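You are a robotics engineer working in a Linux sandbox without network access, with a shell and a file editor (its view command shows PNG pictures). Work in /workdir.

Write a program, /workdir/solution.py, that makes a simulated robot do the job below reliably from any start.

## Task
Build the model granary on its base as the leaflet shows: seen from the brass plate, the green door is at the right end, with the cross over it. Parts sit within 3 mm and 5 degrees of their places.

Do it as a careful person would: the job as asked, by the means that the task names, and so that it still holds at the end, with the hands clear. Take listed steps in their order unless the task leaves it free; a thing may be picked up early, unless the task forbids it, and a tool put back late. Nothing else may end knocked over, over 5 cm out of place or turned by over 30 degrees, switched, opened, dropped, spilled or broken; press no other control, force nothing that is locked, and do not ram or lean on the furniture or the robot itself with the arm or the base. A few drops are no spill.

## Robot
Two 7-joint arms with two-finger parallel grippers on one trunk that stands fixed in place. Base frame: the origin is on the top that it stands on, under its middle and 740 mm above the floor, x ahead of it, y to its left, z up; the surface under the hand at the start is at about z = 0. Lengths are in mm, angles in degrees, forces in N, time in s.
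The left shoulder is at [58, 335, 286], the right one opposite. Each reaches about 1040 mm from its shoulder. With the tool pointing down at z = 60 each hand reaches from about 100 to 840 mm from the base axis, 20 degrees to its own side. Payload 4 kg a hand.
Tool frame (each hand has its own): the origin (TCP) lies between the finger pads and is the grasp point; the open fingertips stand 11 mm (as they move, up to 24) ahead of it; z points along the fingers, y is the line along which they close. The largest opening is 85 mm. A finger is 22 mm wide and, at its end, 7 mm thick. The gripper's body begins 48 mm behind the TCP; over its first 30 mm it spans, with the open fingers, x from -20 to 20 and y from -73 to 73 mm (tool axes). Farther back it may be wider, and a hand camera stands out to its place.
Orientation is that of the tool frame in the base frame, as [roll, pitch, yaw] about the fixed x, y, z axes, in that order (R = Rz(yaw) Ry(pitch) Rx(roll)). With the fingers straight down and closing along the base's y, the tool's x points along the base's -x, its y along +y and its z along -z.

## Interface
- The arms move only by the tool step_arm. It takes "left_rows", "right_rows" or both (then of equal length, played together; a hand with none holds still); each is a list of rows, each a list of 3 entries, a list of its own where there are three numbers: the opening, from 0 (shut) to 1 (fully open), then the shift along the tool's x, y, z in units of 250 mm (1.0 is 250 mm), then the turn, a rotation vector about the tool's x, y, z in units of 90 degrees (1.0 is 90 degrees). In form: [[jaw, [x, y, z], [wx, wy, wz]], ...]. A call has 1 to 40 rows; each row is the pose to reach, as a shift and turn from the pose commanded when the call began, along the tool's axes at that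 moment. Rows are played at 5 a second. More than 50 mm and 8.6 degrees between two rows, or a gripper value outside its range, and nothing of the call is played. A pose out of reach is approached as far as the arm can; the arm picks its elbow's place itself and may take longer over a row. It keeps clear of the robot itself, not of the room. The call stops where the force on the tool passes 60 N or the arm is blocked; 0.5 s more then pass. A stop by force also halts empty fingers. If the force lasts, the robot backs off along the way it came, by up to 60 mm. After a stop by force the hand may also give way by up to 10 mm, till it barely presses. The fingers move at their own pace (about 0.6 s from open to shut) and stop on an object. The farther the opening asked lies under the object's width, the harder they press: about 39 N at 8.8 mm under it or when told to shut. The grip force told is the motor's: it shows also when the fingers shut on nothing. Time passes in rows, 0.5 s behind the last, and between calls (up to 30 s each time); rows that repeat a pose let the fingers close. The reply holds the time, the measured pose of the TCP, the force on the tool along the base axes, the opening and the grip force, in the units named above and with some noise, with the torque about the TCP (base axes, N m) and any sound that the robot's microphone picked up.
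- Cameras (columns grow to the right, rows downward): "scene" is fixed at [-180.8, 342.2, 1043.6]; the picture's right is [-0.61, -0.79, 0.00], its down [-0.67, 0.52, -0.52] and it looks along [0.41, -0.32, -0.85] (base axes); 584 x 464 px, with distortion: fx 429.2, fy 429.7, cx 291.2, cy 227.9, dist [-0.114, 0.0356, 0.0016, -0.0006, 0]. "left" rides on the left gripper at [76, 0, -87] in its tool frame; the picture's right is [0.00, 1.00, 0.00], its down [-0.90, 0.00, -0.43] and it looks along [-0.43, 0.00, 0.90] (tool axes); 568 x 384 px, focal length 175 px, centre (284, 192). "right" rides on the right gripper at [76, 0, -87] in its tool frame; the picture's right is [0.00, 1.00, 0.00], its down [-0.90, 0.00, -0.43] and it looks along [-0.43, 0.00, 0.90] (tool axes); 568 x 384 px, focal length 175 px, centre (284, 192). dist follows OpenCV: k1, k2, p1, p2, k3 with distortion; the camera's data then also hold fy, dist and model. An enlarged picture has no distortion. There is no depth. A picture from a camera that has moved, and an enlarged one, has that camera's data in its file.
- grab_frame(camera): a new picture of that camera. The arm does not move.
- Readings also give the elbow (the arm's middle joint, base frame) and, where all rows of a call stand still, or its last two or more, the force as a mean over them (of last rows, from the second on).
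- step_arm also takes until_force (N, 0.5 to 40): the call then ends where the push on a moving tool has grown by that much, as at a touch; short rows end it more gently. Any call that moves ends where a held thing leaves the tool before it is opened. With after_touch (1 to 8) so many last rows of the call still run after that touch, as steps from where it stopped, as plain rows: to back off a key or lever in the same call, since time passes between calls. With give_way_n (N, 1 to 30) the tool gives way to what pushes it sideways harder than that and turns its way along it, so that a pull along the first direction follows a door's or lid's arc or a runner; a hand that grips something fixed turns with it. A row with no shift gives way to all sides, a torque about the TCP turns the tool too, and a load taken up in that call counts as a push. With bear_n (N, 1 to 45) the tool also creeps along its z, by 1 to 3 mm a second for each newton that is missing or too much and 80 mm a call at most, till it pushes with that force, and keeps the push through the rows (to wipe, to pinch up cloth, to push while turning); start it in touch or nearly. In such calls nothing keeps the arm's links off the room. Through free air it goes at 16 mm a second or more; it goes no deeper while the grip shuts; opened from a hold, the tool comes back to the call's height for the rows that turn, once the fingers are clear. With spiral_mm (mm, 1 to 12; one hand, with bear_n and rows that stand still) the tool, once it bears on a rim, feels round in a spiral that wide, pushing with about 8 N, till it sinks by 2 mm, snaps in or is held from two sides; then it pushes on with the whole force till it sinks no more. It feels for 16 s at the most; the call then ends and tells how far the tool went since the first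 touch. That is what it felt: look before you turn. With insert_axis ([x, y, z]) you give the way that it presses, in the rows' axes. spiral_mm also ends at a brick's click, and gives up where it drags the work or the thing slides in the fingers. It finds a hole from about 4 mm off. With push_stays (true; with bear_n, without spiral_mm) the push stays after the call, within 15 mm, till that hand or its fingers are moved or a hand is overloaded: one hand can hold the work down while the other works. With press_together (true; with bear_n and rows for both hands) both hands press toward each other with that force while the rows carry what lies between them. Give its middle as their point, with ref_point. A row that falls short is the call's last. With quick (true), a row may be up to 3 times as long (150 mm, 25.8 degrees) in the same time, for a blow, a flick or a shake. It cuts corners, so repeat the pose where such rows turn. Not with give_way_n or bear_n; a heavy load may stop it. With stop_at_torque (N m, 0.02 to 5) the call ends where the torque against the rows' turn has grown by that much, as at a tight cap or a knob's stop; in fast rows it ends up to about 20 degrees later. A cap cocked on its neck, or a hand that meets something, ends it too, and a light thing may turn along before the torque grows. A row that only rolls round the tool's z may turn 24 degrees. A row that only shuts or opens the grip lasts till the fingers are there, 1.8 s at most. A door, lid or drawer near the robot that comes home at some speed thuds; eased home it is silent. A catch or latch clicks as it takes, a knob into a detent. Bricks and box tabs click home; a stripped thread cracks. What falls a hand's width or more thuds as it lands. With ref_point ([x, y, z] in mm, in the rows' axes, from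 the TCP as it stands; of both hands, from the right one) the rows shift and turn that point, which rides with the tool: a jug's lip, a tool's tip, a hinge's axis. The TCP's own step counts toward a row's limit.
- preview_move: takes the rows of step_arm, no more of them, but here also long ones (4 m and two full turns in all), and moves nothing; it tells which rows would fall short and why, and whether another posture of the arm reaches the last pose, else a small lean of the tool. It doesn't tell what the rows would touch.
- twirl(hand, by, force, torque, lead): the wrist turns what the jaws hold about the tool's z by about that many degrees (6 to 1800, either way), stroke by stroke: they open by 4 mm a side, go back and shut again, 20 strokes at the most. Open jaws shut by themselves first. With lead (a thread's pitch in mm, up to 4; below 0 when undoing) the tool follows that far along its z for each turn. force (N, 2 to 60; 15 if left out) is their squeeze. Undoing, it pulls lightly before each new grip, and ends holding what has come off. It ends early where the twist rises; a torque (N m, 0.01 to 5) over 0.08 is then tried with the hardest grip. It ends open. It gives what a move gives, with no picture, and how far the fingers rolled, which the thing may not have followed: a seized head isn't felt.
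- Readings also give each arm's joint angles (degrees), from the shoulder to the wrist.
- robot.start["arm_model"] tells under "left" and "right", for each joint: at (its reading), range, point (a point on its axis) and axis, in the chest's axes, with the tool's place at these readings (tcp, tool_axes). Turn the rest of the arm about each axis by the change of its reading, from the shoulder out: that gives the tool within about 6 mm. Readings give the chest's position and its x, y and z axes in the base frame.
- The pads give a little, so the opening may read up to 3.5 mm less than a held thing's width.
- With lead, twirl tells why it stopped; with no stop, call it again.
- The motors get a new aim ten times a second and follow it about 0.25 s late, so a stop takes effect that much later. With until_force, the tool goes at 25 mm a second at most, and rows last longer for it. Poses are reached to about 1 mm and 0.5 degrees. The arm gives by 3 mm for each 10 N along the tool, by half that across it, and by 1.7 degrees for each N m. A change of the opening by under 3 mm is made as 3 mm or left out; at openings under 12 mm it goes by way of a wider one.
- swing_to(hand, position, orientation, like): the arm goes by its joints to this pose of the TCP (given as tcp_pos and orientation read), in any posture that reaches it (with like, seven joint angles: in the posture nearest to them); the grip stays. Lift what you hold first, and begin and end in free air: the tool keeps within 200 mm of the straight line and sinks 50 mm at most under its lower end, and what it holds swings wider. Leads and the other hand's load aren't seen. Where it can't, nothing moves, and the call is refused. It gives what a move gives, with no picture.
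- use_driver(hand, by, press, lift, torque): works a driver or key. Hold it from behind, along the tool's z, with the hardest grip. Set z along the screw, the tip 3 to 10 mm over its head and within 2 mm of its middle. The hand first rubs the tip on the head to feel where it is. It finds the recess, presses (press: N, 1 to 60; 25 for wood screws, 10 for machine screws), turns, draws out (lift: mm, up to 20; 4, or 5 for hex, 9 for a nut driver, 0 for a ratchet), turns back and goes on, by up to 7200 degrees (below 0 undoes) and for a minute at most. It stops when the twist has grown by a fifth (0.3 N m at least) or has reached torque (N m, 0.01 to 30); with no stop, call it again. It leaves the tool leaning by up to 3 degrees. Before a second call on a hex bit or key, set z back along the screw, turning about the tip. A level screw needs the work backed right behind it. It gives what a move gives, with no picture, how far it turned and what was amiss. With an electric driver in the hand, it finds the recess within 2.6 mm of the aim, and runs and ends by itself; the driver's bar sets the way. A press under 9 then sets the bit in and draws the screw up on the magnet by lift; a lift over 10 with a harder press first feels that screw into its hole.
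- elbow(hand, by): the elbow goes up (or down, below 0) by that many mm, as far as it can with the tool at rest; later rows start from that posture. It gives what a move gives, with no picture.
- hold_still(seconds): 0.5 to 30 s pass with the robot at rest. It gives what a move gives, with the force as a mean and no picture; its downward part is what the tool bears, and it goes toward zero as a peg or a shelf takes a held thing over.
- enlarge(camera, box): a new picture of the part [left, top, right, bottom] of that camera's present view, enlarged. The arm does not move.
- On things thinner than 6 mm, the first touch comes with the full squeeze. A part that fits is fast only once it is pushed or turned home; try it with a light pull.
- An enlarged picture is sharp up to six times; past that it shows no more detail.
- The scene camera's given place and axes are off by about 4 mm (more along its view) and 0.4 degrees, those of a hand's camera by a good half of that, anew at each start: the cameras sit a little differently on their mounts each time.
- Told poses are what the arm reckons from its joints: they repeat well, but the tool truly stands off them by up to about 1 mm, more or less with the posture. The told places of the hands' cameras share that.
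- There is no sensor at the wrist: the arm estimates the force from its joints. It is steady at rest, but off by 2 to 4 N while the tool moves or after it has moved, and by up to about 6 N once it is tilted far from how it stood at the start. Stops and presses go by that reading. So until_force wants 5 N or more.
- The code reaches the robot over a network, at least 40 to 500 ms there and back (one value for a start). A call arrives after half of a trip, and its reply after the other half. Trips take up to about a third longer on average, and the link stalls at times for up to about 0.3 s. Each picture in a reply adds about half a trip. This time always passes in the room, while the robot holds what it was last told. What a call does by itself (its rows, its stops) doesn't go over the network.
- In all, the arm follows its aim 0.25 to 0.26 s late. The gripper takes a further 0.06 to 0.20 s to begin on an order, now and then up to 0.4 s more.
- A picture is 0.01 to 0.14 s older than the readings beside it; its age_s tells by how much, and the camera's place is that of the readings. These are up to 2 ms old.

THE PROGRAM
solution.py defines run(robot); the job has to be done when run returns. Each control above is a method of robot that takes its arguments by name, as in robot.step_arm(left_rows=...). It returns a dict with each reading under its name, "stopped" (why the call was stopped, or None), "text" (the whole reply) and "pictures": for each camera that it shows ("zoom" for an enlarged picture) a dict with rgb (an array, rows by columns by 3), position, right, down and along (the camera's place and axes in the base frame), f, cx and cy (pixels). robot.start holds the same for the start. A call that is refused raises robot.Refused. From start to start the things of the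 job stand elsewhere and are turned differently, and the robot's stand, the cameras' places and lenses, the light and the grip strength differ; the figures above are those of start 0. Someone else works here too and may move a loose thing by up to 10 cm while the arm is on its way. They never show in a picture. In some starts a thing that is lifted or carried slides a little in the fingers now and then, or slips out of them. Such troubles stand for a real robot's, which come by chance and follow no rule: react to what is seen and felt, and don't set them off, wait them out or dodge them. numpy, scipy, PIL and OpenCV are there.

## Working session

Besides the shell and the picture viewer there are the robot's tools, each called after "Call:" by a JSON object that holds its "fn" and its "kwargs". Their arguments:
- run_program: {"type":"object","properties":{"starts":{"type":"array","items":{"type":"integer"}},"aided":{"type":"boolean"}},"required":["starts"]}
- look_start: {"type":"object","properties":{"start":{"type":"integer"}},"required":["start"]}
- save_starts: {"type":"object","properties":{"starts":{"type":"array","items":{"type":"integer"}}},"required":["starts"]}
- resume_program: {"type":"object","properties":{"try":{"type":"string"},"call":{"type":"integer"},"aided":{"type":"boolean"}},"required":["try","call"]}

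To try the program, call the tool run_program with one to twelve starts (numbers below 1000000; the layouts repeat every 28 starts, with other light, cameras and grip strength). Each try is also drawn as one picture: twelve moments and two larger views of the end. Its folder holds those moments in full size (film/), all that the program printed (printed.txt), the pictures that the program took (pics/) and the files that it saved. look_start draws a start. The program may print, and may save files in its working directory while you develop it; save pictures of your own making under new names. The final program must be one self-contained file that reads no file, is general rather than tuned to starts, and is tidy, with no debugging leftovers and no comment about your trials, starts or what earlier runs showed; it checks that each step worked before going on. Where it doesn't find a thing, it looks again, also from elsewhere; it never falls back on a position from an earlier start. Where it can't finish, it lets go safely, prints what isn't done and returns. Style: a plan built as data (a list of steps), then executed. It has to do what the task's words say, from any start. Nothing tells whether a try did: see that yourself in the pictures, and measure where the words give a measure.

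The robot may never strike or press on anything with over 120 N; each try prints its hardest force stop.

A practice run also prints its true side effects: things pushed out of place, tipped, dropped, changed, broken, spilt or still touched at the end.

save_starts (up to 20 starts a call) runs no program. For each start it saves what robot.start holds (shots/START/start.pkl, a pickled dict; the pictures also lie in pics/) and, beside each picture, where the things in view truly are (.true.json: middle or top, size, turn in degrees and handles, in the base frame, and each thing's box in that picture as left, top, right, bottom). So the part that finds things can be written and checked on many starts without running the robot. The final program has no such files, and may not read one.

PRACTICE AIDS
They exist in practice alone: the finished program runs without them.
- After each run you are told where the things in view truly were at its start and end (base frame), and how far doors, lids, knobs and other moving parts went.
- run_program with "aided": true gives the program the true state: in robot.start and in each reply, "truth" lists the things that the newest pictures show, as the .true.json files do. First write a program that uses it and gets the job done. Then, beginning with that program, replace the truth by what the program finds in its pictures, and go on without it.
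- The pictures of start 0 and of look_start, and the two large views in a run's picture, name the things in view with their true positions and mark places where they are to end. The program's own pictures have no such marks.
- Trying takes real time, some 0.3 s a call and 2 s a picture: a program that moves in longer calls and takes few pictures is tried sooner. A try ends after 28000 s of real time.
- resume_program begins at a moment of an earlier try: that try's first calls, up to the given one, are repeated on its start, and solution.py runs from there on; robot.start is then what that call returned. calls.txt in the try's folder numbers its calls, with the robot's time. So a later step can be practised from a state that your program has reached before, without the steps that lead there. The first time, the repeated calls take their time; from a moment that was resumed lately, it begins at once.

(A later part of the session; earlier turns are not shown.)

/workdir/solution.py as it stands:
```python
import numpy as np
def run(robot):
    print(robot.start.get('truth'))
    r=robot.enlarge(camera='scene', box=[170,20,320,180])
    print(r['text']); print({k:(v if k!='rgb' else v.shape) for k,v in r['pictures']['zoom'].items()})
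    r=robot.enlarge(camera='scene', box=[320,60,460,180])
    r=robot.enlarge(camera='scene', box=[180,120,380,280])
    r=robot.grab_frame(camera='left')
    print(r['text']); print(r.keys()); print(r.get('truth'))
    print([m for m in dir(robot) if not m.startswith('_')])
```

View /workdir/runs/004_start0/film.png

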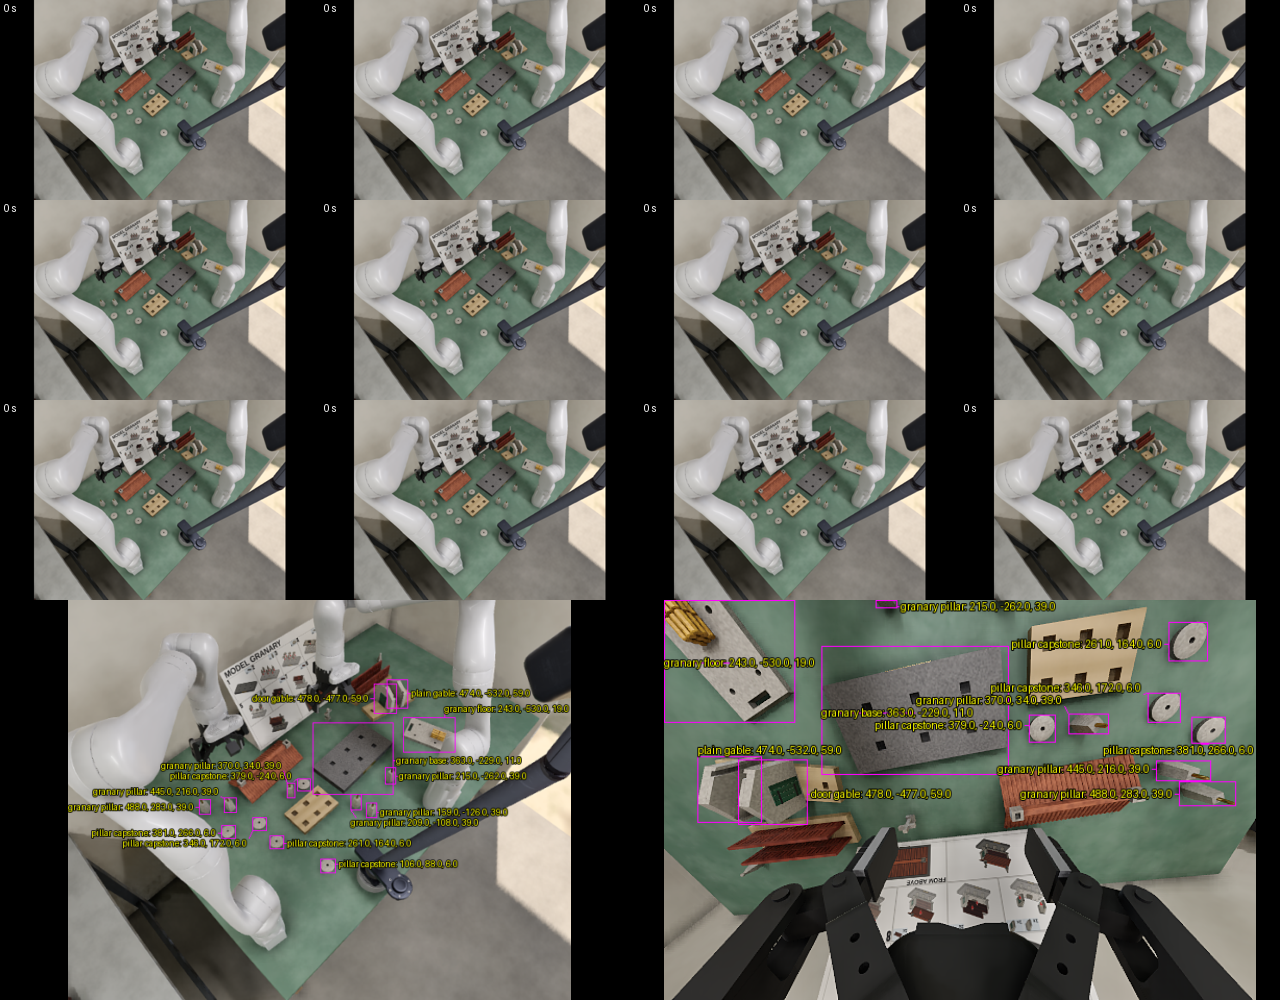

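View /workdir/runs/004_start0/pics/001_zoom.png

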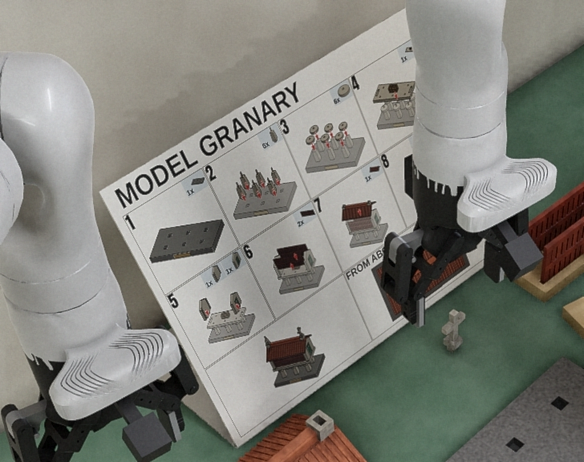

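View /workdir/runs/004_start0/pics/002_zoom.png

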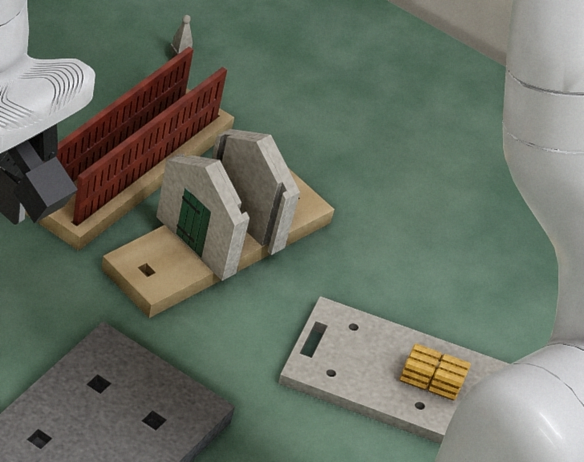

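View /workdir/runs/004_start0/pics/003_zoom.png

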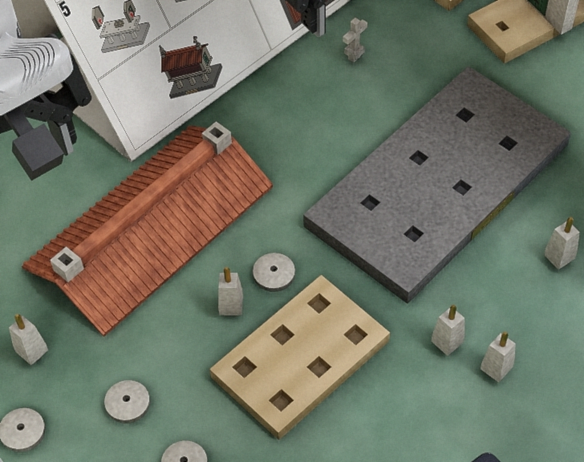

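```bash
cd /workdir; mkdir -p v; python3 - <<'E'
import pickle, numpy as np, cv2
for k in range(0,28,6):
    ims=[]
    for s in range(k,k+6):
        if s>=28: ims.append(np.zeros((464,584,3),np.uint8)); continue
        d=pickle.load(open(f'shots/{s}/start.pkl','rb'))
        im=d['pictures']['scene']['rgb'].copy()
        cv2.putText(im,str(s),(10,30),0,1,(255,255,0),2)
        ims.append(im)
    im=np.vstack([np.hstack(ims[:3]),np.hstack(ims[3:])])
    cv2.imwrite(f'v/sheet{k}.png',im[...,::-1])
import json
for s in range(28):
    T={}
    for c in ['scene','left','right']:
        for t in json.load(open(f'shots/{s}/pics/000_{c}.true.json'))['things']:
            T[(t['name'],tuple(t['centre']))]=t
    d=pickle.load(open(f'shots/{s}/start.pkl','rb'))
    print(s, d['pictures']['scene']['position'], d['pictures']['scene']['f'], d['pictures']['left']['f'], d['pictures']['right']['f'], d['chest position'], d['left_tcp_pos'])
    for n in sorted(set(k[0] for k in T)):
        L=[t for k,t in T.items() if k[0]==n]
        print('   ',n,L[0]['size'],L[0]['foot_top_z'],[(int(t['centre'][0]),int(t['centre'][1]),int(t['yaw'])) for t in L])
E
```

```text
0 [-180.8  342.2 1043.6] 429.2 175.3 175.3 [0.1, -0.1, 285.9] [422.3, 182.4, 293.7]
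    door gable [16.0, 94.0, 104.0] [7.0, 111.0] [(478, -477, 86)]
    granary base [270.0, 141.0, 22.0] [0.0, 22.0] [(363, -229, -79)]
    granary floor [232.0, 100.0, 37.0] [0.0, 37.0] [(243, -530, 25)]
    granary pillar [22.0, 22.0, 77.0] [0.0, 77.0] [(488, 283, 127), (445, 216, 11), (159, -126, 101), (209, -108, 5), (370, 34, 52), (215, -262, 179)]
    pillar capstone [42.0, 40.0, 11.0] [0.0, 11.0] [(379, -24, -75), (106, 88, -123), (261, 164, -109), (381, 266, 114), (346, 172, 77), (193, 309, 24)]
    plain gable [16.0, 94.0, 104.0] [7.0, 111.0] [(474, -532, -94)]
1 [-261.9  331.   948.6] 505.2 175.3 175.3 [0.0, -0.1, 285.8] [421.7, 182.2, 310.0]
    door gable [16.0, 94.0, 104.0] [7.0, 111.0] [(467, -346, 101)]
    granary base [270.0, 141.0, 22.0] [0.0, 22.0] [(215, -184, -90)]
    granary floor [232.0, 100.0, 37.0] [0.0, 37.0] [(252, -508, -75)]
    granary pillar [22.0, 22.0, 77.0] [0.0, 77.0] [(246, 438, -46), (341, -164, 14), (450, 35, 97), (7, 182, -142), (433, -64, -142), (141, 411, 80)]
    pillar capstone [42.0, 40.0, 11.0] [0.0, 11.0] [(363, -87, -143), (343, 68, -17), (83, 229, -89), (300, 199, 113), (357, 396, 156), (258, 266, 22)]
    plain gable [16.0, 94.0, 104.0] [7.0, 111.0] [(478, -401, -79)]
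2 [ 40.3 994.  918. ] 443.5 175.3 175.3 [0.0, 0.0, 285.7] [508.7, 582.9, 250.0]
    door gable [16.0, 94.0, 104.0] [7.0, 111.0] [(377, -87, 71)]
    granary base [270.0, 141.0, 22.0] [0.0, 22.0] [(334, 200, -102)]
    granary floor [232.0, 100.0, 37.0] [0.0, 37.0] [(153, -139, -127)]
    granary pillar [22.0, 22.0, 77.0] [0.0, 77.0] [(211, 158, -51), (216, 759, 72), (241, 282, -55), (473, 236, -69), (542, 269, -166), (528, 192, -140)]
    pillar capstone [42.0, 40.0, 11.0] [0.0, 11.0] [(360, 637, 67), (385, 741, -137), (512, 630, -16), (430, 577, -103), (496, 766, 91), (215, 515, 14)]
    plain gable [16.0, 94.0, 104.0] [7.0, 111.0] [(359, -140, -109)]
3 [187.  990.9 824.3] 431.2 175.3 175.3 [-0.0, -0.1, 285.9] [455.2, 595.6, 274.0]
    door gable [16.0, 94.0, 104.0] [7.0, 111.0] [(352, -143, 80)]
    granary base [270.0, 141.0, 22.0] [0.0, 22.0] [(335, 65, -17)]
    granary floor [232.0, 100.0, 37.0] [0.0, 37.0] [(110, -136, -111)]
    granary pillar [22.0, 22.0, 77.0] [0.0, 77.0] [(239, 644, -105), (210, 241, -150), (386, 288, 166), (164, 167, 91), (332, 226, 65), (200, 573, 119)]
    pillar capstone [42.0, 40.0, 11.0] [0.0, 11.0] [(212, 312, 84), (420, 696, 161), (292, 641, -91), (421, 382, 162), (452, 499, 134), (448, 585, -158)]
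    plain gable [16.0, 94.0, 104.0] [7.0, 111.0] [(342, -198, -100)]
4 [-602.9  642.4 1538.5] 558.7 175.3 175.3 [0.1, -0.0, 285.9] [379.1, 260.8, 314.9]
    door gable [16.0, 94.0, 104.0] [7.0, 111.0] [(499, -312, 108)]
    granary base [270.0, 141.0, 22.0] [0.0, 22.0] [(354, -98, -79)]
    granary floor [232.0, 100.0, 37.0] [0.0, 37.0] [(268, -343, 7)]
    granary pillar [22.0, 22.0, 77.0] [0.0, 77.0] [(278, 55, -77), (121, 112, 163), (377, 154, -105), (507, 12, -94), (204, -175, -110), (494, -93, -32)]
    pillar capstone [42.0, 40.0, 11.0] [0.0, 11.0] [(274, 484, -136), (198, -63, -131), (39, 161, 153), (516, 449, 138), (359, 392, 31), (269, 337, -95)]
    plain gable [16.0, 94.0, 104.0] [7.0, 111.0] [(517, -365, -72)]
5 [-220.1  315.8  958.4] 415.5 175.3 175.3 [-0.1, 0.1, 285.8] [500.8, 210.4, 252.8]
    door gable [16.0, 94.0, 104.0] [7.0, 111.0] [(476, -455, 103)]
    granary base [270.0, 141.0, 22.0] [0.0, 22.0] [(338, -263, -162)]
    granary floor [232.0, 100.0, 37.0] [0.0, 37.0] [(211, -589, -122)]
    granary pillar [22.0, 22.0, 77.0] [0.0, 77.0] [(357, 9, 42), (209, -172, -177), (310, -150, -53), (68, 57, 46), (261, 279, -25), (378, -118, 8)]
    pillar capstone [42.0, 40.0, 11.0] [0.0, 11.0] [(113, -200, -66), (90, 226, -33), (329, 174, 31), (330, 305, -125), (135, 158, -142), (204, 192, -97)]
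    plain gable [16.0, 94.0, 104.0] [7.0, 111.0] [(489, -510, -77)]
6 [ -8.  831.3 934.6] 446.6 175.3 175.3 [-0.1, -0.0, 285.8] [431.2, 616.6, 272.8]
    door gable [16.0, 94.0, 104.0] [7.0, 111.0] [(368, -179, 76)]
    granary base [270.0, 141.0, 22.0] [0.0, 22.0] [(283, 110, 111)]
    granary floor [232.0, 100.0, 37.0] [0.0, 37.0] [(195, -193, -108)]
    granary pillar [22.0, 22.0, 77.0] [0.0, 77.0] [(478, 170, -163), (266, 402, 86), (526, 541, 145), (391, 502, -155), (243, 603, 141), (439, 42, -5)]
    pillar capstone [42.0, 40.0, 11.0] [0.0, 11.0] [(203, 371, 61), (384, 693, 139), (446, 342, 118), (255, 474, 61), (473, 471, -169), (640, 542, -144)]
    plain gable [16.0, 94.0, 104.0] [7.0, 111.0] [(355, -233, -104)]
7 [  -8.7 1095.8  821.4] 479.1 175.3 175.3 [0.3, -0.1, 285.7] [446.7, 549.7, 312.3]
    door gable [16.0, 94.0, 104.0] [7.0, 111.0] [(410, -75, 78)]
    granary base [270.0, 141.0, 22.0] [0.0, 22.0] [(154, 173, 169)]
    granary floor [232.0, 100.0, 37.0] [0.0, 37.0] [(276, -56, -88)]
    granary pillar [22.0, 22.0, 77.0] [0.0, 77.0] [(286, 315, 4), (362, 536, 170), (346, 259, -50), (85, 511, -160), (383, 320, -156), (373, 481, 127)]
    pillar capstone [42.0, 40.0, 11.0] [0.0, 11.0] [(228, 668, 34), (504, 673, 78), (368, 423, 105), (402, 783, 43), (145, 418, 134), (350, 690, -78)]
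    plain gable [16.0, 94.0, 104.0] [7.0, 111.0] [(399, -130, -102)]
8 [-226.8 1290.4  868. ] 558.7 175.3 175.3 [0.0, -0.0, 285.6] [398.9, 483.9, 307.8]
    door gable [16.0, 94.0, 104.0] [7.0, 111.0] [(373, -168, 76)]
    granary base [270.0, 141.0, 22.0] [0.0, 22.0] [(316, 85, 4)]
    granary floor [232.0, 100.0, 37.0] [0.0, 37.0] [(173, -135, -18)]
    granary pillar [22.0, 22.0, 77.0] [0.0, 77.0] [(587, 562, 152), (387, 318, 25), (128, 164, -37), (662, 463, 12), (395, 429, -22), (189, 307, -24)]
    pillar capstone [42.0, 40.0, 11.0] [0.0, 11.0] [(406, 231, 81), (173, 615, 116), (421, 621, -17), (273, 533, -19), (446, 376, -22), (503, 542, 9)]
    plain gable [16.0, 94.0, 104.0] [7.0, 111.0] [(360, -223, -104)]
9 [-272.6  283.6  966.4] 481.4 175.3 175.3 [-0.0, -0.0, 285.7] [452.7, 80.6, 294.6]
    door gable [16.0, 94.0, 104.0] [7.0, 111.0] [(395, -559, 110)]
    granary base [270.0, 141.0, 22.0] [0.0, 22.0] [(392, -279, -89)]
    granary floor [232.0, 100.0, 37.0] [0.0, 37.0] [(117, -509, -144)]
    granary pillar [22.0, 22.0, 77.0] [0.0, 77.0] [(259, -260, -91), (379, 44, -44), (184, -261, 140), (401, -58, 167), (398, -108, -41), (373, -11, -62)]
    pillar capstone [42.0, 40.0, 11.0] [0.0, 11.0] [(401, 159, 17), (137, 72, 129), (327, 261, -139), (290, 142, 74), (113, 166, -131), (514, 178, 77)]
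    plain gable [16.0, 94.0, 104.0] [7.0, 111.0] [(414, -612, -70)]
10 [-296.6  337.8  879.7] 542.7 175.3 175.3 [-0.0, -0.1, 285.7] [433.8, 152.7, 302.4]
    door gable [16.0, 94.0, 104.0] [7.0, 111.0] [(520, -464, 97)]
    granary base [270.0, 141.0, 22.0] [0.0, 22.0] [(366, -205, -80)]
    granary floor [232.0, 100.0, 37.0] [0.0, 37.0] [(380, -511, -80)]
    granary pillar [22.0, 22.0, 77.0] [0.0, 77.0] [(448, 71, -83), (342, -65, 100), (376, 75, -152), (525, -166, -52), (229, -262, 116), (247, 141, -137)]
    pillar capstone [42.0, 40.0, 11.0] [0.0, 11.0] [(164, 229, -114), (153, -12, 105), (187, -120, -150), (382, 203, -179), (275, 264, -149), (501, -6, 169)]
    plain gable [16.0, 94.0, 104.0] [7.0, 111.0] [(527, -520, -83)]
11 [-366.4  359.3  931.3] 466.2 175.3 175.3 [-0.0, 0.2, 285.9] [431.9, 157.7, 311.0]
    door gable [16.0, 94.0, 104.0] [7.0, 111.0] [(384, -506, 82)]
    granary base [270.0, 141.0, 22.0] [0.0, 22.0] [(279, -260, -80)]
    granary floor [232.0, 100.0, 37.0] [0.0, 37.0] [(250, -543, -81)]
    granary pillar [22.0, 22.0, 77.0] [0.0, 77.0] [(305, 170, 62), (310, 45, -25), (305, -75, -92), (141, 110, 174), (324, 274, -41)]
    pillar capstone [42.0, 40.0, 11.0] [0.0, 11.0] [(20, -207, -5), (11, 142, 23), (239, 165, 109), (444, 217, 69), (-26, -82, -87), (213, 285, 61)]
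    plain gable [16.0, 94.0, 104.0] [7.0, 111.0] [(376, -561, -98)]
    roof cross [16.0, 34.0, 60.0] [0.0, 60.0] [(454, -168, -153)]
12 [-216.   965.8  745.9] 488.0 175.3 175.3 [-0.1, -0.0, 285.9] [393.9, 500.1, 322.1]
    door gable [16.0, 94.0, 104.0] [7.0, 111.0] [(376, -90, 79)]
    granary base [270.0, 141.0, 22.0] [0.0, 22.0] [(323, 216, -95)]
    granary floor [232.0, 100.0, 37.0] [0.0, 37.0] [(201, 19, 177)]
    granary pillar [22.0, 22.0, 77.0] [0.0, 77.0] [(215, 682, 17), (160, 220, -46), (192, 520, -130), (452, 538, 5), (235, 356, 167), (292, 579, -30)]
    pillar capstone [42.0, 40.0, 11.0] [0.0, 11.0] [(449, 643, 12), (177, 618, 30), (355, 607, 18), (359, 692, -86), (452, 329, 52), (484, 765, -7)]
    plain gable [16.0, 94.0, 104.0] [7.0, 111.0] [(365, -145, -101)]
13 [ -43.8 -701.1  967.5] 417.7 175.3 175.3 [-0.0, -0.1, 285.9] [502.0, 370.4, 253.5]
    door gable [16.0, 94.0, 104.0] [7.0, 111.0] [(457, -328, 89)]
    granary base [270.0, 141.0, 22.0] [0.0, 22.0] [(327, -119, -75)]
    granary floor [232.0, 100.0, 37.0] [0.0, 37.0] [(213, -439, 18)]
    granary pillar [22.0, 22.0, 77.0] [0.0, 77.0] [(311, 315, 130), (334, 161, -93), (73, 70, -154), (454, -126, 164), (188, -191, 115), (135, -84, -46)]
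    pillar capstone [42.0, 40.0, 11.0] [0.0, 11.0] [(175, 343, -98), (28, 137, -114), (177, 261, -83), (33, 217, 132), (274, 376, -104), (366, 441, -85)]
    plain gable [16.0, 94.0, 104.0] [7.0, 111.0] [(456, -384, -91)]
14 [-270.   317.8  865.5] 470.0 175.3 175.3 [-0.1, -0.1, 285.7] [432.7, 155.1, 304.4]
    door gable [16.0, 94.0, 104.0] [7.0, 111.0] [(478, -458, 80)]
    granary base [270.0, 141.0, 22.0] [0.0, 22.0] [(310, -311, 14)]
    granary floor [232.0, 100.0, 37.0] [0.0, 37.0] [(239, -612, 73)]
    granary pillar [22.0, 22.0, 77.0] [0.0, 77.0] [(376, -58, -74), (531, -157, -76), (274, -127, -122), (346, 46, 173), (27, -106, 5), (421, -108, 109)]
    pillar capstone [42.0, 40.0, 11.0] [0.0, 11.0] [(207, -127, 96), (80, 110, -108), (152, 181, -84), (323, 256, 64), (419, 265, 71), (341, 111, 117)]
    plain gable [16.0, 94.0, 104.0] [7.0, 111.0] [(468, -514, -100)]
15 [180.6 955.3 734.6] 434.5 175.3 175.3 [-0.3, 0.0, 286.0] [411.5, 630.2, 307.7]
    door gable [16.0, 94.0, 104.0] [7.0, 111.0] [(403, -205, 85)]
    granary base [270.0, 141.0, 22.0] [0.0, 22.0] [(334, 31, -95)]
    granary floor [232.0, 100.0, 37.0] [0.0, 37.0] [(145, -174, -180)]
    granary pillar [22.0, 22.0, 77.0] [0.0, 77.0] [(537, 62, 29), (299, 607, 129), (501, -32, -147), (167, 32, -48), (413, 290, -74), (148, 365, 136)]
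    pillar capstone [42.0, 40.0, 11.0] [0.0, 11.0] [(576, 461, -15), (546, 559, 47), (232, 410, 65), (247, 495, 47), (302, 405, 159)]
    plain gable [16.0, 94.0, 104.0] [7.0, 111.0] [(397, -261, -95)]
    roof cross [16.0, 34.0, 60.0] [0.0, 60.0] [(316, -168, 158)]
16 [-94.7 391.  960.8] 427.0 175.3 175.3 [-0.0, -0.1, 285.8] [433.9, 152.6, 342.7]
    door gable [16.0, 94.0, 104.0] [7.0, 111.0] [(469, -474, 98)]
    granary base [270.0, 141.0, 22.0] [0.0, 22.0] [(355, -201, -82)]
    granary floor [232.0, 100.0, 37.0] [0.0, 37.0] [(257, -486, 31)]
    granary pillar [22.0, 22.0, 77.0] [0.0, 77.0] [(147, 91, -72), (369, 61, 63), (189, 130, 99), (475, 190, 152), (143, -152, 179), (400, 143, 14)]
    pillar capstone [42.0, 40.0, 11.0] [0.0, 11.0] [(371, 309, -65), (128, 212, -171), (268, 337, -75), (203, 197, -6), (109, -26, 154), (591, 259, -114)]
    plain gable [16.0, 94.0, 104.0] [7.0, 111.0] [(477, -530, -82)]
17 [-230.   344.6  890.6] 428.1 175.3 175.3 [0.0, -0.1, 285.8] [432.9, 154.0, 290.3]
    door gable [16.0, 94.0, 104.0] [7.0, 111.0] [(483, -472, 99)]
    granary base [270.0, 141.0, 22.0] [0.0, 22.0] [(361, -216, -84)]
    granary floor [232.0, 100.0, 37.0] [0.0, 37.0] [(213, -518, -74)]
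    granary pillar [22.0, 22.0, 77.0] [0.0, 77.0] [(491, -96, 124), (98, -48, -21), (503, -173, 2), (421, -28, -150), (154, 101, -145), (215, -212, -160)]
    pillar capstone [42.0, 40.0, 11.0] [0.0, 11.0] [(529, 282, 16), (107, 245, -139), (364, 104, -120), (340, 173, -157), (234, 173, -175), (220, 260, 125)]
    plain gable [16.0, 94.0, 104.0] [7.0, 111.0] [(491, -528, -81)]
18 [-335.1  618.  1212.9] 558.7 175.3 175.3 [0.1, 0.0, 285.9] [542.3, 30.3, 332.6]
    door gable [16.0, 94.0, 104.0] [7.0, 111.0] [(437, -538, 87)]
    granary base [270.0, 141.0, 22.0] [0.0, 22.0] [(390, -276, -169)]
    granary floor [232.0, 100.0, 37.0] [0.0, 37.0] [(147, -599, 112)]
    granary pillar [22.0, 22.0, 77.0] [0.0, 77.0] [(248, 122, -47), (314, -147, -105), (369, -125, 154), (169, 134, -128), (400, -41, 125), (92, -1, 4)]
    pillar capstone [42.0, 40.0, 11.0] [0.0, 11.0] [(74, 187, 58), (105, -225, -103), (287, 305, -128), (166, 20, 178), (245, 211, -27), (572, 200, -30)]
    plain gable [16.0, 94.0, 104.0] [7.0, 111.0] [(434, -594, -93)]
19 [-150.3 -886.7 1202.1] 473.2 175.3 175.3 [-0.1, 0.0, 285.6] [450.8, 303.8, 351.4]
    door gable [16.0, 94.0, 104.0] [7.0, 111.0] [(413, -416, 86)]
    granary base [270.0, 141.0, 22.0] [0.0, 22.0] [(350, -137, -176)]
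    granary floor [232.0, 100.0, 37.0] [0.0, 37.0] [(135, -522, -93)]
    granary pillar [22.0, 22.0, 77.0] [0.0, 77.0] [(243, 285, 179), (354, 57, 66), (115, 171, -90), (443, 313, -11), (392, 0, -89), (141, 217, -26)]
    pillar capstone [42.0, 40.0, 11.0] [0.0, 11.0] [(384, 252, -101), (329, 400, -118), (390, 172, -19), (65, 244, -166), (472, 383, -147), (560, 344, -83)]
    plain gable [16.0, 94.0, 104.0] [7.0, 111.0] [(409, -472, -94)]
20 [-236.3 -354.4 1463.2] 558.7 175.3 175.3 [-0.2, -0.0, 285.7] [446.4, 111.2, 264.2]
    door gable [16.0, 94.0, 104.0] [7.0, 111.0] [(296, -555, 64)]
    granary base [270.0, 141.0, 22.0] [0.0, 22.0] [(272, -241, -98)]
    granary floor [232.0, 100.0, 37.0] [0.0, 37.0] [(8, -519, 91)]
    granary pillar [22.0, 22.0, 77.0] [0.0, 77.0] [(121, -91, -70), (463, -181, 84), (188, 179, 118), (380, 159, -63), (132, 246, 82), (398, -225, -175)]
    pillar capstone [42.0, 40.0, 11.0] [0.0, 11.0] [(322, 174, 137), (329, 284, -166), (327, -54, 64), (359, 14, -5), (357, 84, -47), (408, 252, -96)]
    plain gable [16.0, 94.0, 104.0] [7.0, 111.0] [(271, -605, -116)]
21 [-346.7 1396.7 1341.5] 558.7 175.3 175.3 [0.0, -0.0, 285.8] [446.7, 636.8, 302.3]
    door gable [16.0, 94.0, 104.0] [7.0, 111.0] [(384, -229, 89)]
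    granary base [270.0, 141.0, 22.0] [0.0, 22.0] [(183, 64, -79)]
    granary floor [232.0, 100.0, 37.0] [0.0, 37.0] [(176, -162, 175)]
    granary pillar [22.0, 22.0, 77.0] [0.0, 77.0] [(151, 289, -69), (235, 436, 78), (381, 382, -176), (446, 86, 129), (296, 417, -44), (473, 157, 118)]
    pillar capstone [42.0, 40.0, 11.0] [0.0, 11.0] [(175, 380, -174), (138, 549, -118), (530, 495, 167), (323, 502, -100), (392, 460, -128), (387, 204, -86)]
    plain gable [16.0, 94.0, 104.0] [7.0, 111.0] [(384, -285, -91)]
22 [  594.6 -1122.2   776.6] 433.9 175.3 175.3 [0.0, 0.1, 285.9] [543.1, -25.2, 303.9]
    door gable [16.0, 94.0, 104.0] [7.0, 111.0] [(737, -247, 149)]
    granary base [270.0, 141.0, 22.0] [0.0, 22.0] [(469, -212, -24)]
    granary floor [232.0, 100.0, 37.0] [0.0, 37.0] [(642, -449, 23)]
    granary pillar [22.0, 22.0, 77.0] [0.0, 77.0] [(317, -54, -75), (130, 175, -156), (158, 114, 136), (115, 47, 71), (521, -91, 126), (312, -313, -24)]
    pillar capstone [42.0, 40.0, 11.0] [0.0, 11.0] [(76, -218, 158), (182, -293, -82), (137, -155, -98), (251, 10, 40), (100, -21, -168)]
    plain gable [16.0, 94.0, 104.0] [7.0, 111.0] [(785, -276, -31)]
    roof cross [16.0, 34.0, 60.0] [0.0, 60.0] [(516, -32, -159)]
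23 [ -582.9 -1438.5  1194.4] 558.7 175.3 175.3 [0.1, 0.0, 285.8] [482.0, 251.5, 300.0]
    door gable [16.0, 94.0, 104.0] [7.0, 111.0] [(456, -513, 83)]
    granary base [270.0, 141.0, 22.0] [0.0, 22.0] [(346, -220, -82)]
    granary floor [232.0, 100.0, 37.0] [0.0, 37.0] [(122, -518, -159)]
    granary pillar [22.0, 22.0, 77.0] [-4.0, 24.0] [(160, 87, 5), (153, 195, 113), (458, -239, -5), (369, 139, -5), (181, -278, -47), (567, 255, -52)]
    pillar capstone [42.0, 40.0, 11.0] [0.0, 11.0] [(372, 39, 69), (229, 229, 64), (195, 329, -46), (403, 337, -67), (324, 233, -86), (80, -84, -83)]
    plain gable [16.0, 94.0, 104.0] [7.0, 111.0] [(449, -568, -97)]
24 [1074.9 -513.8  794. ] 412.6 175.3 175.3 [-0.0, 0.3, 285.9] [521.0, 349.1, 260.9]
    door gable [16.0, 94.0, 104.0] [7.0, 111.0] [(836, 84, 177)]
    granary base [270.0, 141.0, 22.0] [0.0, 22.0] [(579, 47, -4)]
    granary floor [232.0, 100.0, 37.0] [0.0, 37.0] [(775, -201, 78)]
    granary pillar [22.0, 22.0, 77.0] [0.0, 77.0] [(216, -56, 104), (89, -4, -124), (492, -127, 28), (549, -75, -163), (370, -208, 45), (510, 166, -113)]
    pillar capstone [42.0, 40.0, 11.0] [0.0, 11.0] [(237, -221, 138), (243, 314, -23), (103, -165, -155), (388, -145, 69), (197, 11, -131), (355, 94, -179)]
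    plain gable [16.0, 94.0, 104.0] [7.0, 111.0] [(892, 80, -3)]
25 [-606.4 -393.9  874.8] 558.7 175.3 175.3 [-0.1, -0.1, 285.9] [434.7, 640.6, 264.5]
    door gable [16.0, 94.0, 104.0] [7.0, 111.0] [(370, -62, 71)]
    granary base [270.0, 141.0, 22.0] [0.0, 22.0] [(362, 219, 165)]
    granary floor [232.0, 100.0, 37.0] [0.0, 37.0] [(173, -110, -128)]
    granary pillar [22.0, 22.0, 77.0] [0.0, 77.0] [(396, 601, 3), (200, 397, 68), (508, 597, -164), (410, 317, 158), (322, 352, 79), (343, 587, -129)]
    pillar capstone [42.0, 40.0, 11.0] [0.0, 11.0] [(277, 572, 86), (511, 750, 86), (249, 742, 147), (486, 493, 18), (599, 601, 58), (745, 531, 80)]
    plain gable [16.0, 94.0, 104.0] [7.0, 111.0] [(352, -115, -109)]
26 [-217.2 -930.  1206.7] 532.5 175.3 175.3 [-0.1, -0.0, 285.9] [433.5, 153.1, 340.8]
    door gable [16.0, 94.0, 104.0] [7.0, 111.0] [(436, -448, 92)]
    granary base [270.0, 141.0, 22.0] [0.0, 22.0] [(331, -215, -81)]
    granary floor [232.0, 100.0, 37.0] [0.0, 37.0] [(133, -527, 129)]
    granary pillar [22.0, 22.0, 77.0] [0.0, 77.0] [(369, 89, -159), (497, -190, -169), (569, -247, -77), (194, 328, 86), (93, 66, -77)]
    pillar capstone [42.0, 40.0, 11.0] [0.0, 11.0] [(144, 31, 4), (350, 148, 109), (516, 260, -39), (423, 355, -81), (152, 141, 28), (297, 228, -71)]
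    plain gable [16.0, 94.0, 104.0] [7.0, 111.0] [(438, -504, -88)]
    roof cross [16.0, 34.0, 60.0] [-4.0, 18.0] [(347, -376, -32)]
27 [1318.1 -553.7 1177.9] 480.1 175.3 175.3 [-0.1, -0.0, 285.8] [448.9, 306.6, 306.6]
    door gable [16.0, 94.0, 104.0] [7.0, 111.0] [(846, -1, 179)]
    granary base [270.0, 141.0, 22.0] [0.0, 22.0] [(595, -81, -8)]
    granary floor [232.0, 100.0, 37.0] [0.0, 37.0] [(905, -321, 69)]
    granary pillar [22.0, 22.0, 77.0] [0.0, 77.0] [(411, 25, 117), (273, 42, -30), (343, 43, 47), (607, 38, 95), (517, -256, -106), (399, -22, 133)]
    pillar capstone [42.0, 40.0, 11.0] [0.0, 11.0] [(143, -242, -35), (167, 175, -113), (326, -204, -80), (218, -1, -96), (613, 107, 26), (98, 98, 105)]
    plain gable [16.0, 94.0, 104.0] [7.0, 111.0] [(902, -2, -1)]
```

View /workdir/v/sheet0.png

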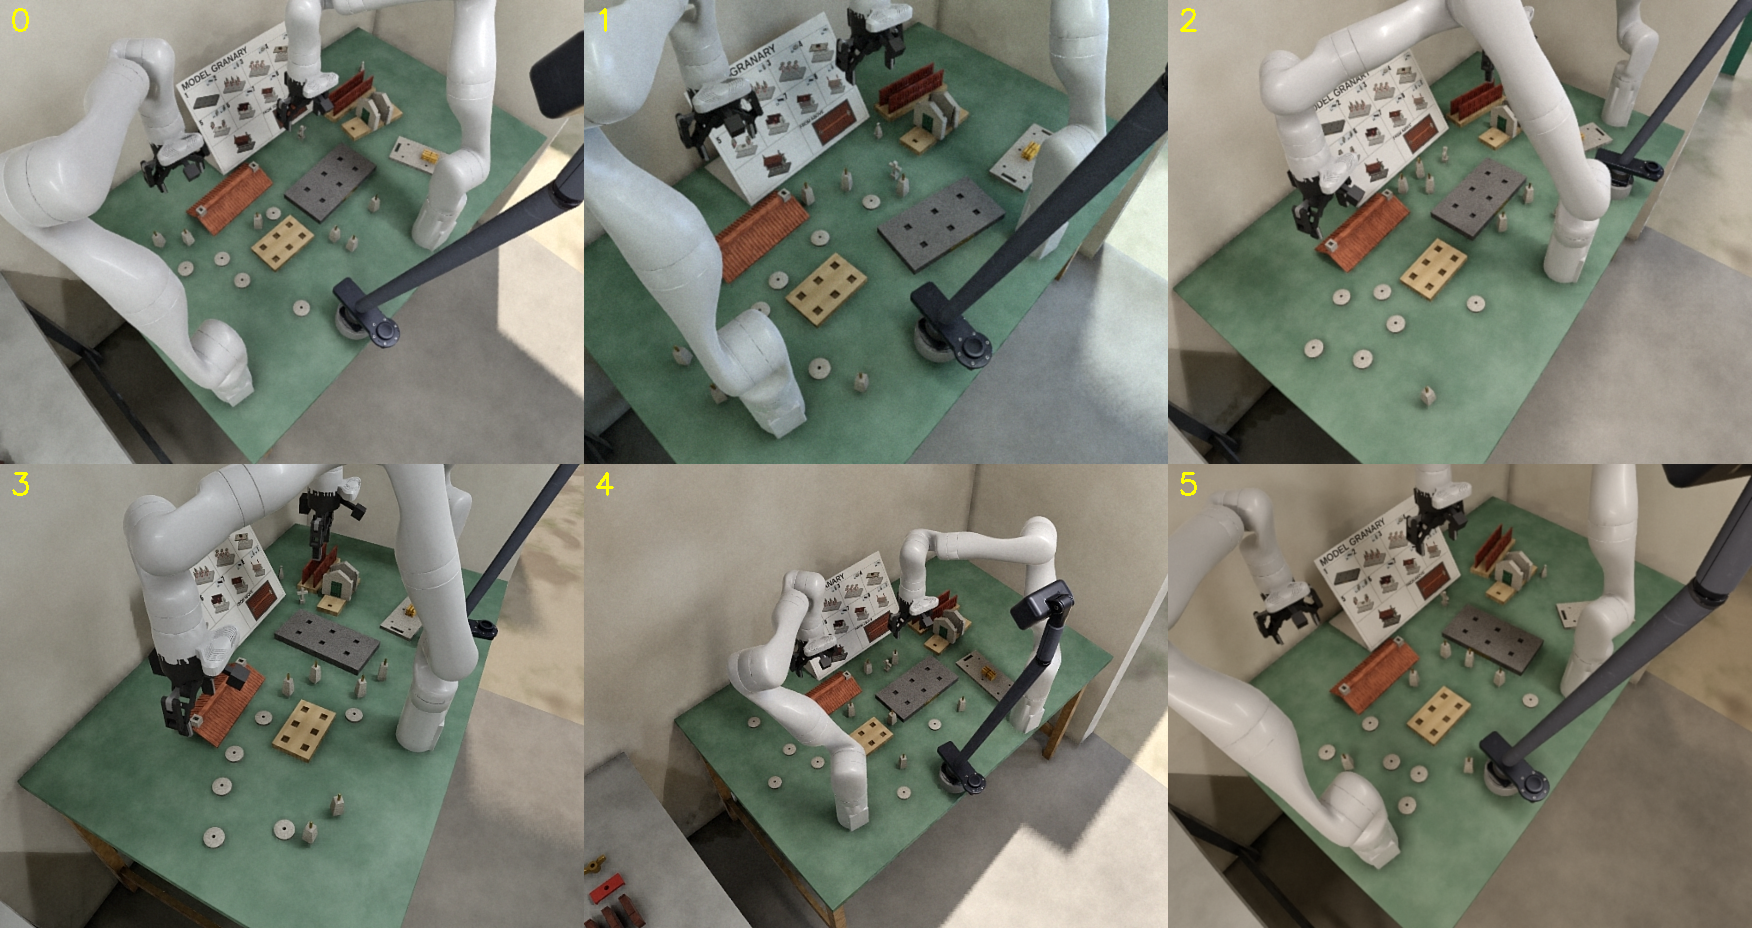

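View /workdir/v/sheet18.png

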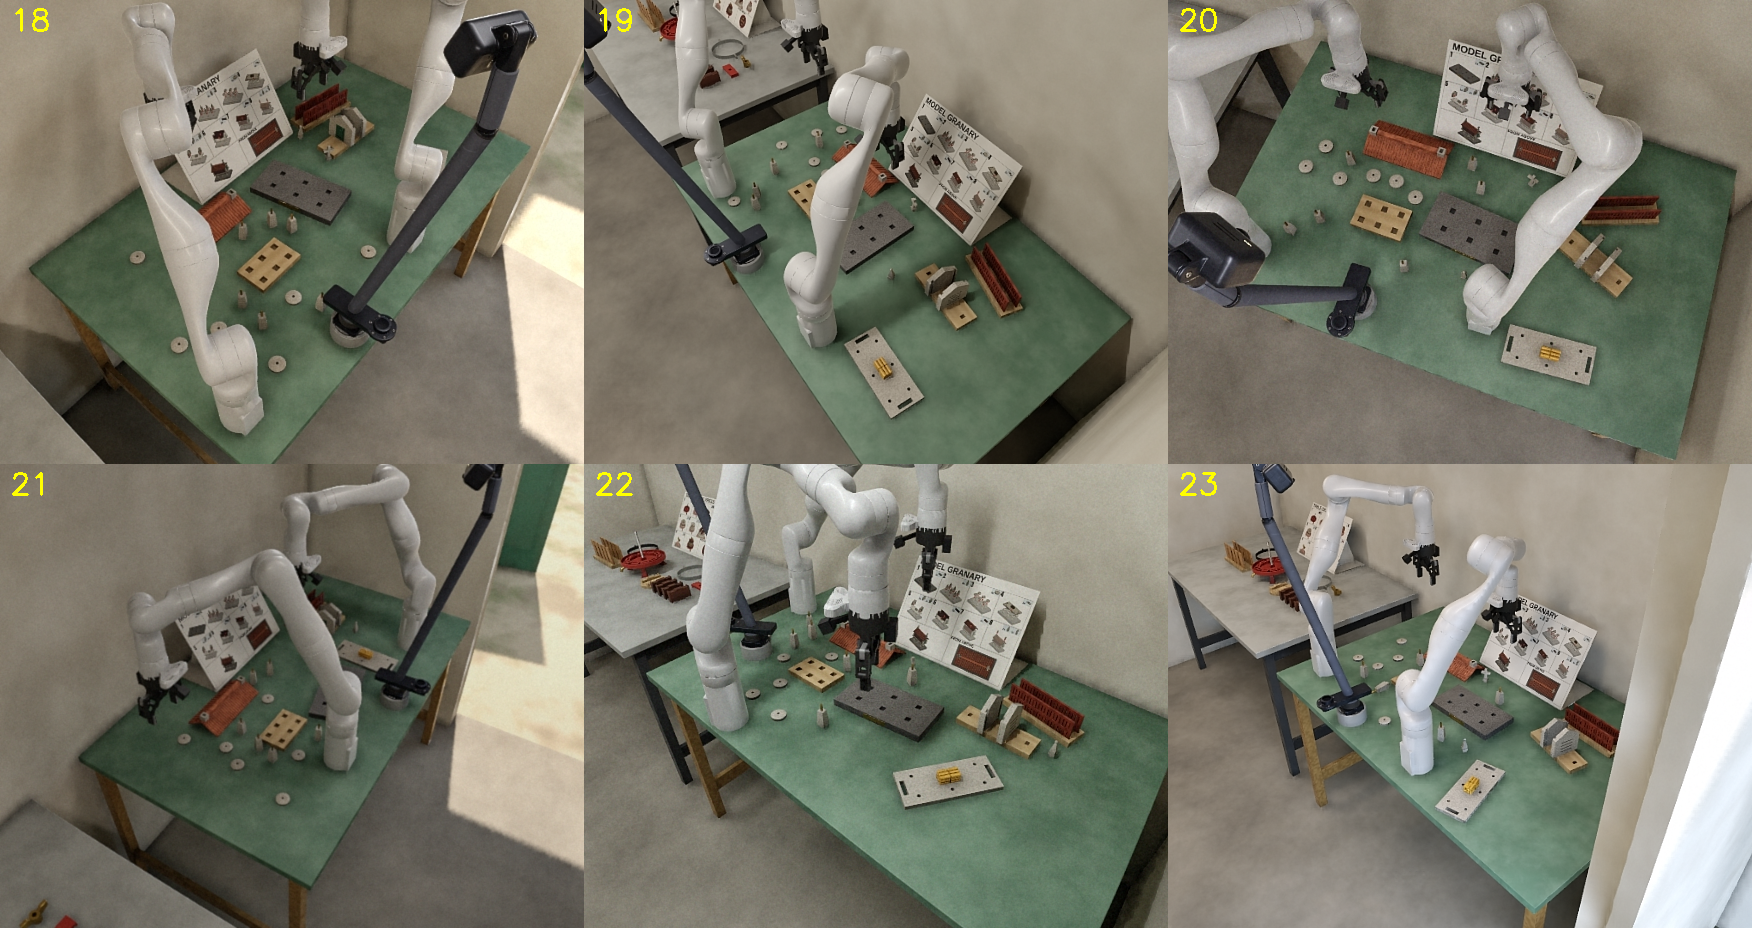

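View /workdir/v/sheet24.png

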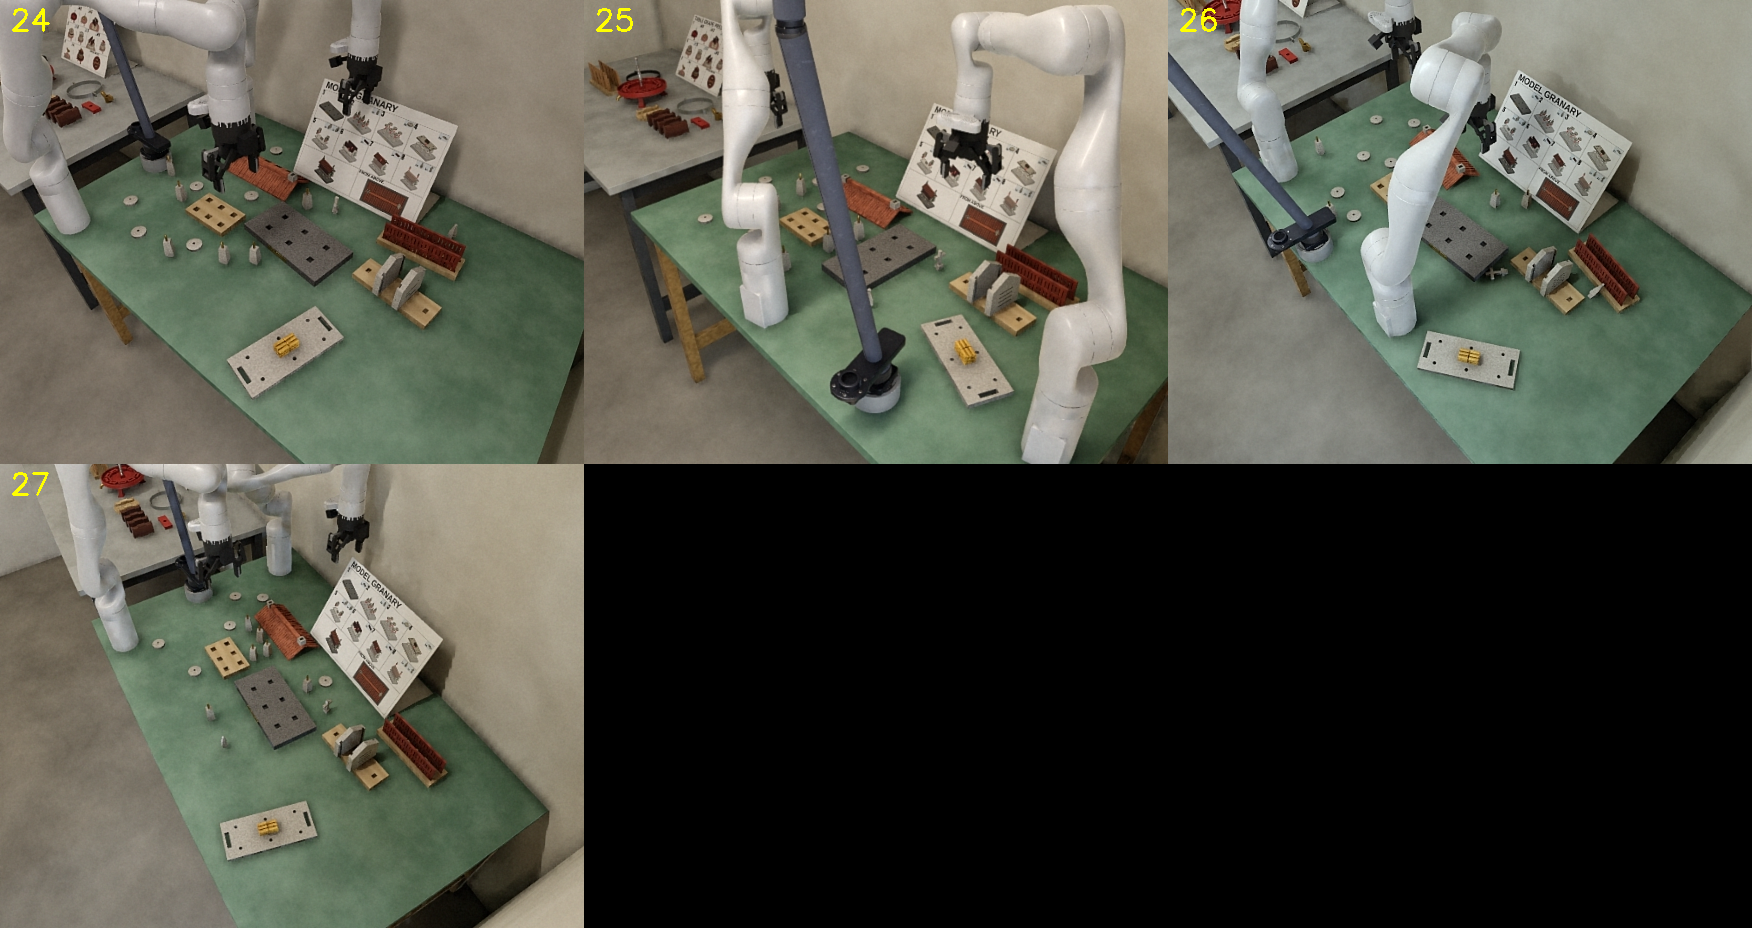

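```bash
cd /workdir; python3 - <<'E'
import json
for s in range(28):
    T={}
    for c in ['scene','left','right']:
        for t in json.load(open(f'shots/{s}/pics/000_{c}.true.json'))['things']:
            T[(t['name'],tuple(t['centre']))]=t
    for t in T.values():
        if t['tilt']!=0 or set(t.keys())-{'name','centre','size','yaw','tilt','foot_top_z','box'}: print(s,t)
E
```

```text
10 {'name': 'granary pillar', 'centre': [342.0, -65.0, 29.0], 'size': [22.0, 22.0, 77.0], 'yaw': 100.0, 'tilt': 50, 'foot_top_z': [-4.0, 63.0], 'box': [347, 97, 377, 117]}
13 {'name': 'granary pillar', 'centre': [334.0, 161.0, 12.0], 'size': [22.0, 22.0, 77.0], 'yaw': -93.0, 'tilt': 89, 'foot_top_z': [0.0, 23.0], 'box': [365, 107, 383, 144]}
23 {'name': 'granary pillar', 'centre': [160.0, 87.0, 10.0], 'size': [22.0, 22.0, 77.0], 'yaw': 5.0, 'tilt': 94, 'foot_top_z': [-4.0, 24.0]}
26 {'name': 'roof cross', 'centre': [347.0, -376.0, 7.0], 'size': [16.0, 34.0, 60.0], 'yaw': -32.0, 'tilt': 95, 'foot_top_z': [-4.0, 18.0], 'box': [157, 86, 177, 120]}
```

```bash
cd /workdir; cat > lib0.py <<'E'
import numpy as np, time, pickle, cv2
from scipy.spatial.transform import Rotation as Rot
def Rz(a): return Rot.from_euler('z',a,degrees=True).as_matrix()
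def Ry(a): return Rot.from_euler('y',a,degrees=True).as_matrix()
def Rx(a): return Rot.from_euler('x',a,degrees=True).as_matrix()
DOWN=np.diag([-1.,1,-1])
def Rd(psi,pitch=0): return Rz(psi)@Ry(-pitch)@DOWN
CAMP=np.array([76,0,-87.])
class Bot:
    def __init__(s,robot):
        s.r=robot; s.last=robot.start; s.cmd={}; s.jaw={}
        for h in ('left','right'):
            s.cmd[h]=s.pose(h); s.jaw[h]=min(1,robot.start[h+'_gripper_width']/85)
        s.n=0
    def pose(s,h):
        return np.array(s.last[h+'_tcp_pos'],float), Rot.from_euler('xyz',s.last[h+'_orientation'],degrees=True).as_matrix()
    def go(s,h,p,R=None,jaw=None,step=40,astep=8,hold=0,**kw):
        p0,R0=s.cmd[h]; p=np.array(p,float)
        if R is None: R=R0
        if jaw is not None: s.jaw[h]=jaw
        d=R0.T@(p-p0); w=Rot.from_matrix(R0.T@R).as_rotvec(degrees=True)
        n=int(max(1,np.ceil(np.linalg.norm(d)/step),np.ceil(np.linalg.norm(w)/astep)))
        rows=[[s.jaw[h],list(d*k/n/250),list(w*k/n/90)] for k in range(1,n+1)]
        rows+=[rows[-1]]*hold
        t=time.time()
        r=s.r.step_arm(**{h+'_rows':rows},**kw)
        s.last=r; s.cmd[h]=(p,R)
        if r['stopped']: s.cmd[h]=s.pose(h)
        print(h,'go',p.round(1),'->',r[h+'_tcp_pos'],r[h+'_orientation'],'F',r[h+'_ft_force'],'w',r[h+'_gripper_width'],'stop',r['stopped'],'t',r['time'],list(r.get('pictures',{})),round(time.time()-t,1))
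        return r
    def zoom(s,h,P,size,name=None):
        p,R=s.pose(h)
        c=p+R@CAMP; al=R@np.array([-.432,0,.902]); dn=R@np.array([-.902,0,-.432]); rt=R[:,1]
        v=np.array(P)-c; z=v@al; u=284+175.3*(v@rt)/z; w=192+175.3*(v@dn)/z
        hw=max(47.4,175.3*size/z/2); hh=hw*384/568
        u=np.clip(u,hw,568-hw); w=np.clip(w,hh,384-hh)
        r=s.r.enlarge(camera=h,box=[float(u-hw),float(w-hh),float(u+hw),float(w+hh)])
        pic=r['pictures']['zoom']
        if name: pickle.dump(pic,open(name+'.pkl','wb')); cv2.imwrite(name+'.png',pic['rgb'][...,::-1])
        return pic
    def view(s,h,P,psi,dist,elev=64.4,**kw):
        "camera looks at P with heading psi, P being 15 degrees above picture centre... "
        a=np.radians(elev); d=Rz(psi)@np.array([np.cos(a),0,-np.sin(a)])
        R=Rd(psi,max(0,75-elev))
        c=np.array(P)-d*dist
        return s.go(h,c-R@CAMP,R,**kw)
E
cat > mk.sh <<'E'
#!/bin/bash
cat "$@" > solution.py
E
chmod +x mk.sh
cat > e1.py <<'E'
def run(robot):
    b=Bot(robot)
    r=b.go('right',[380,-160,330],Rd(0,55))
    print(r['text']); print(r.keys())
    robot.grab_frame(camera='right')
    for x in (190,284,378):
        for y in (80,150,220):
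            robot.enlarge(camera='right',box=[x-55,y-37,x+55,y+37])
E
./mk.sh lib0.py e1.py
```

```text
(no output)
```

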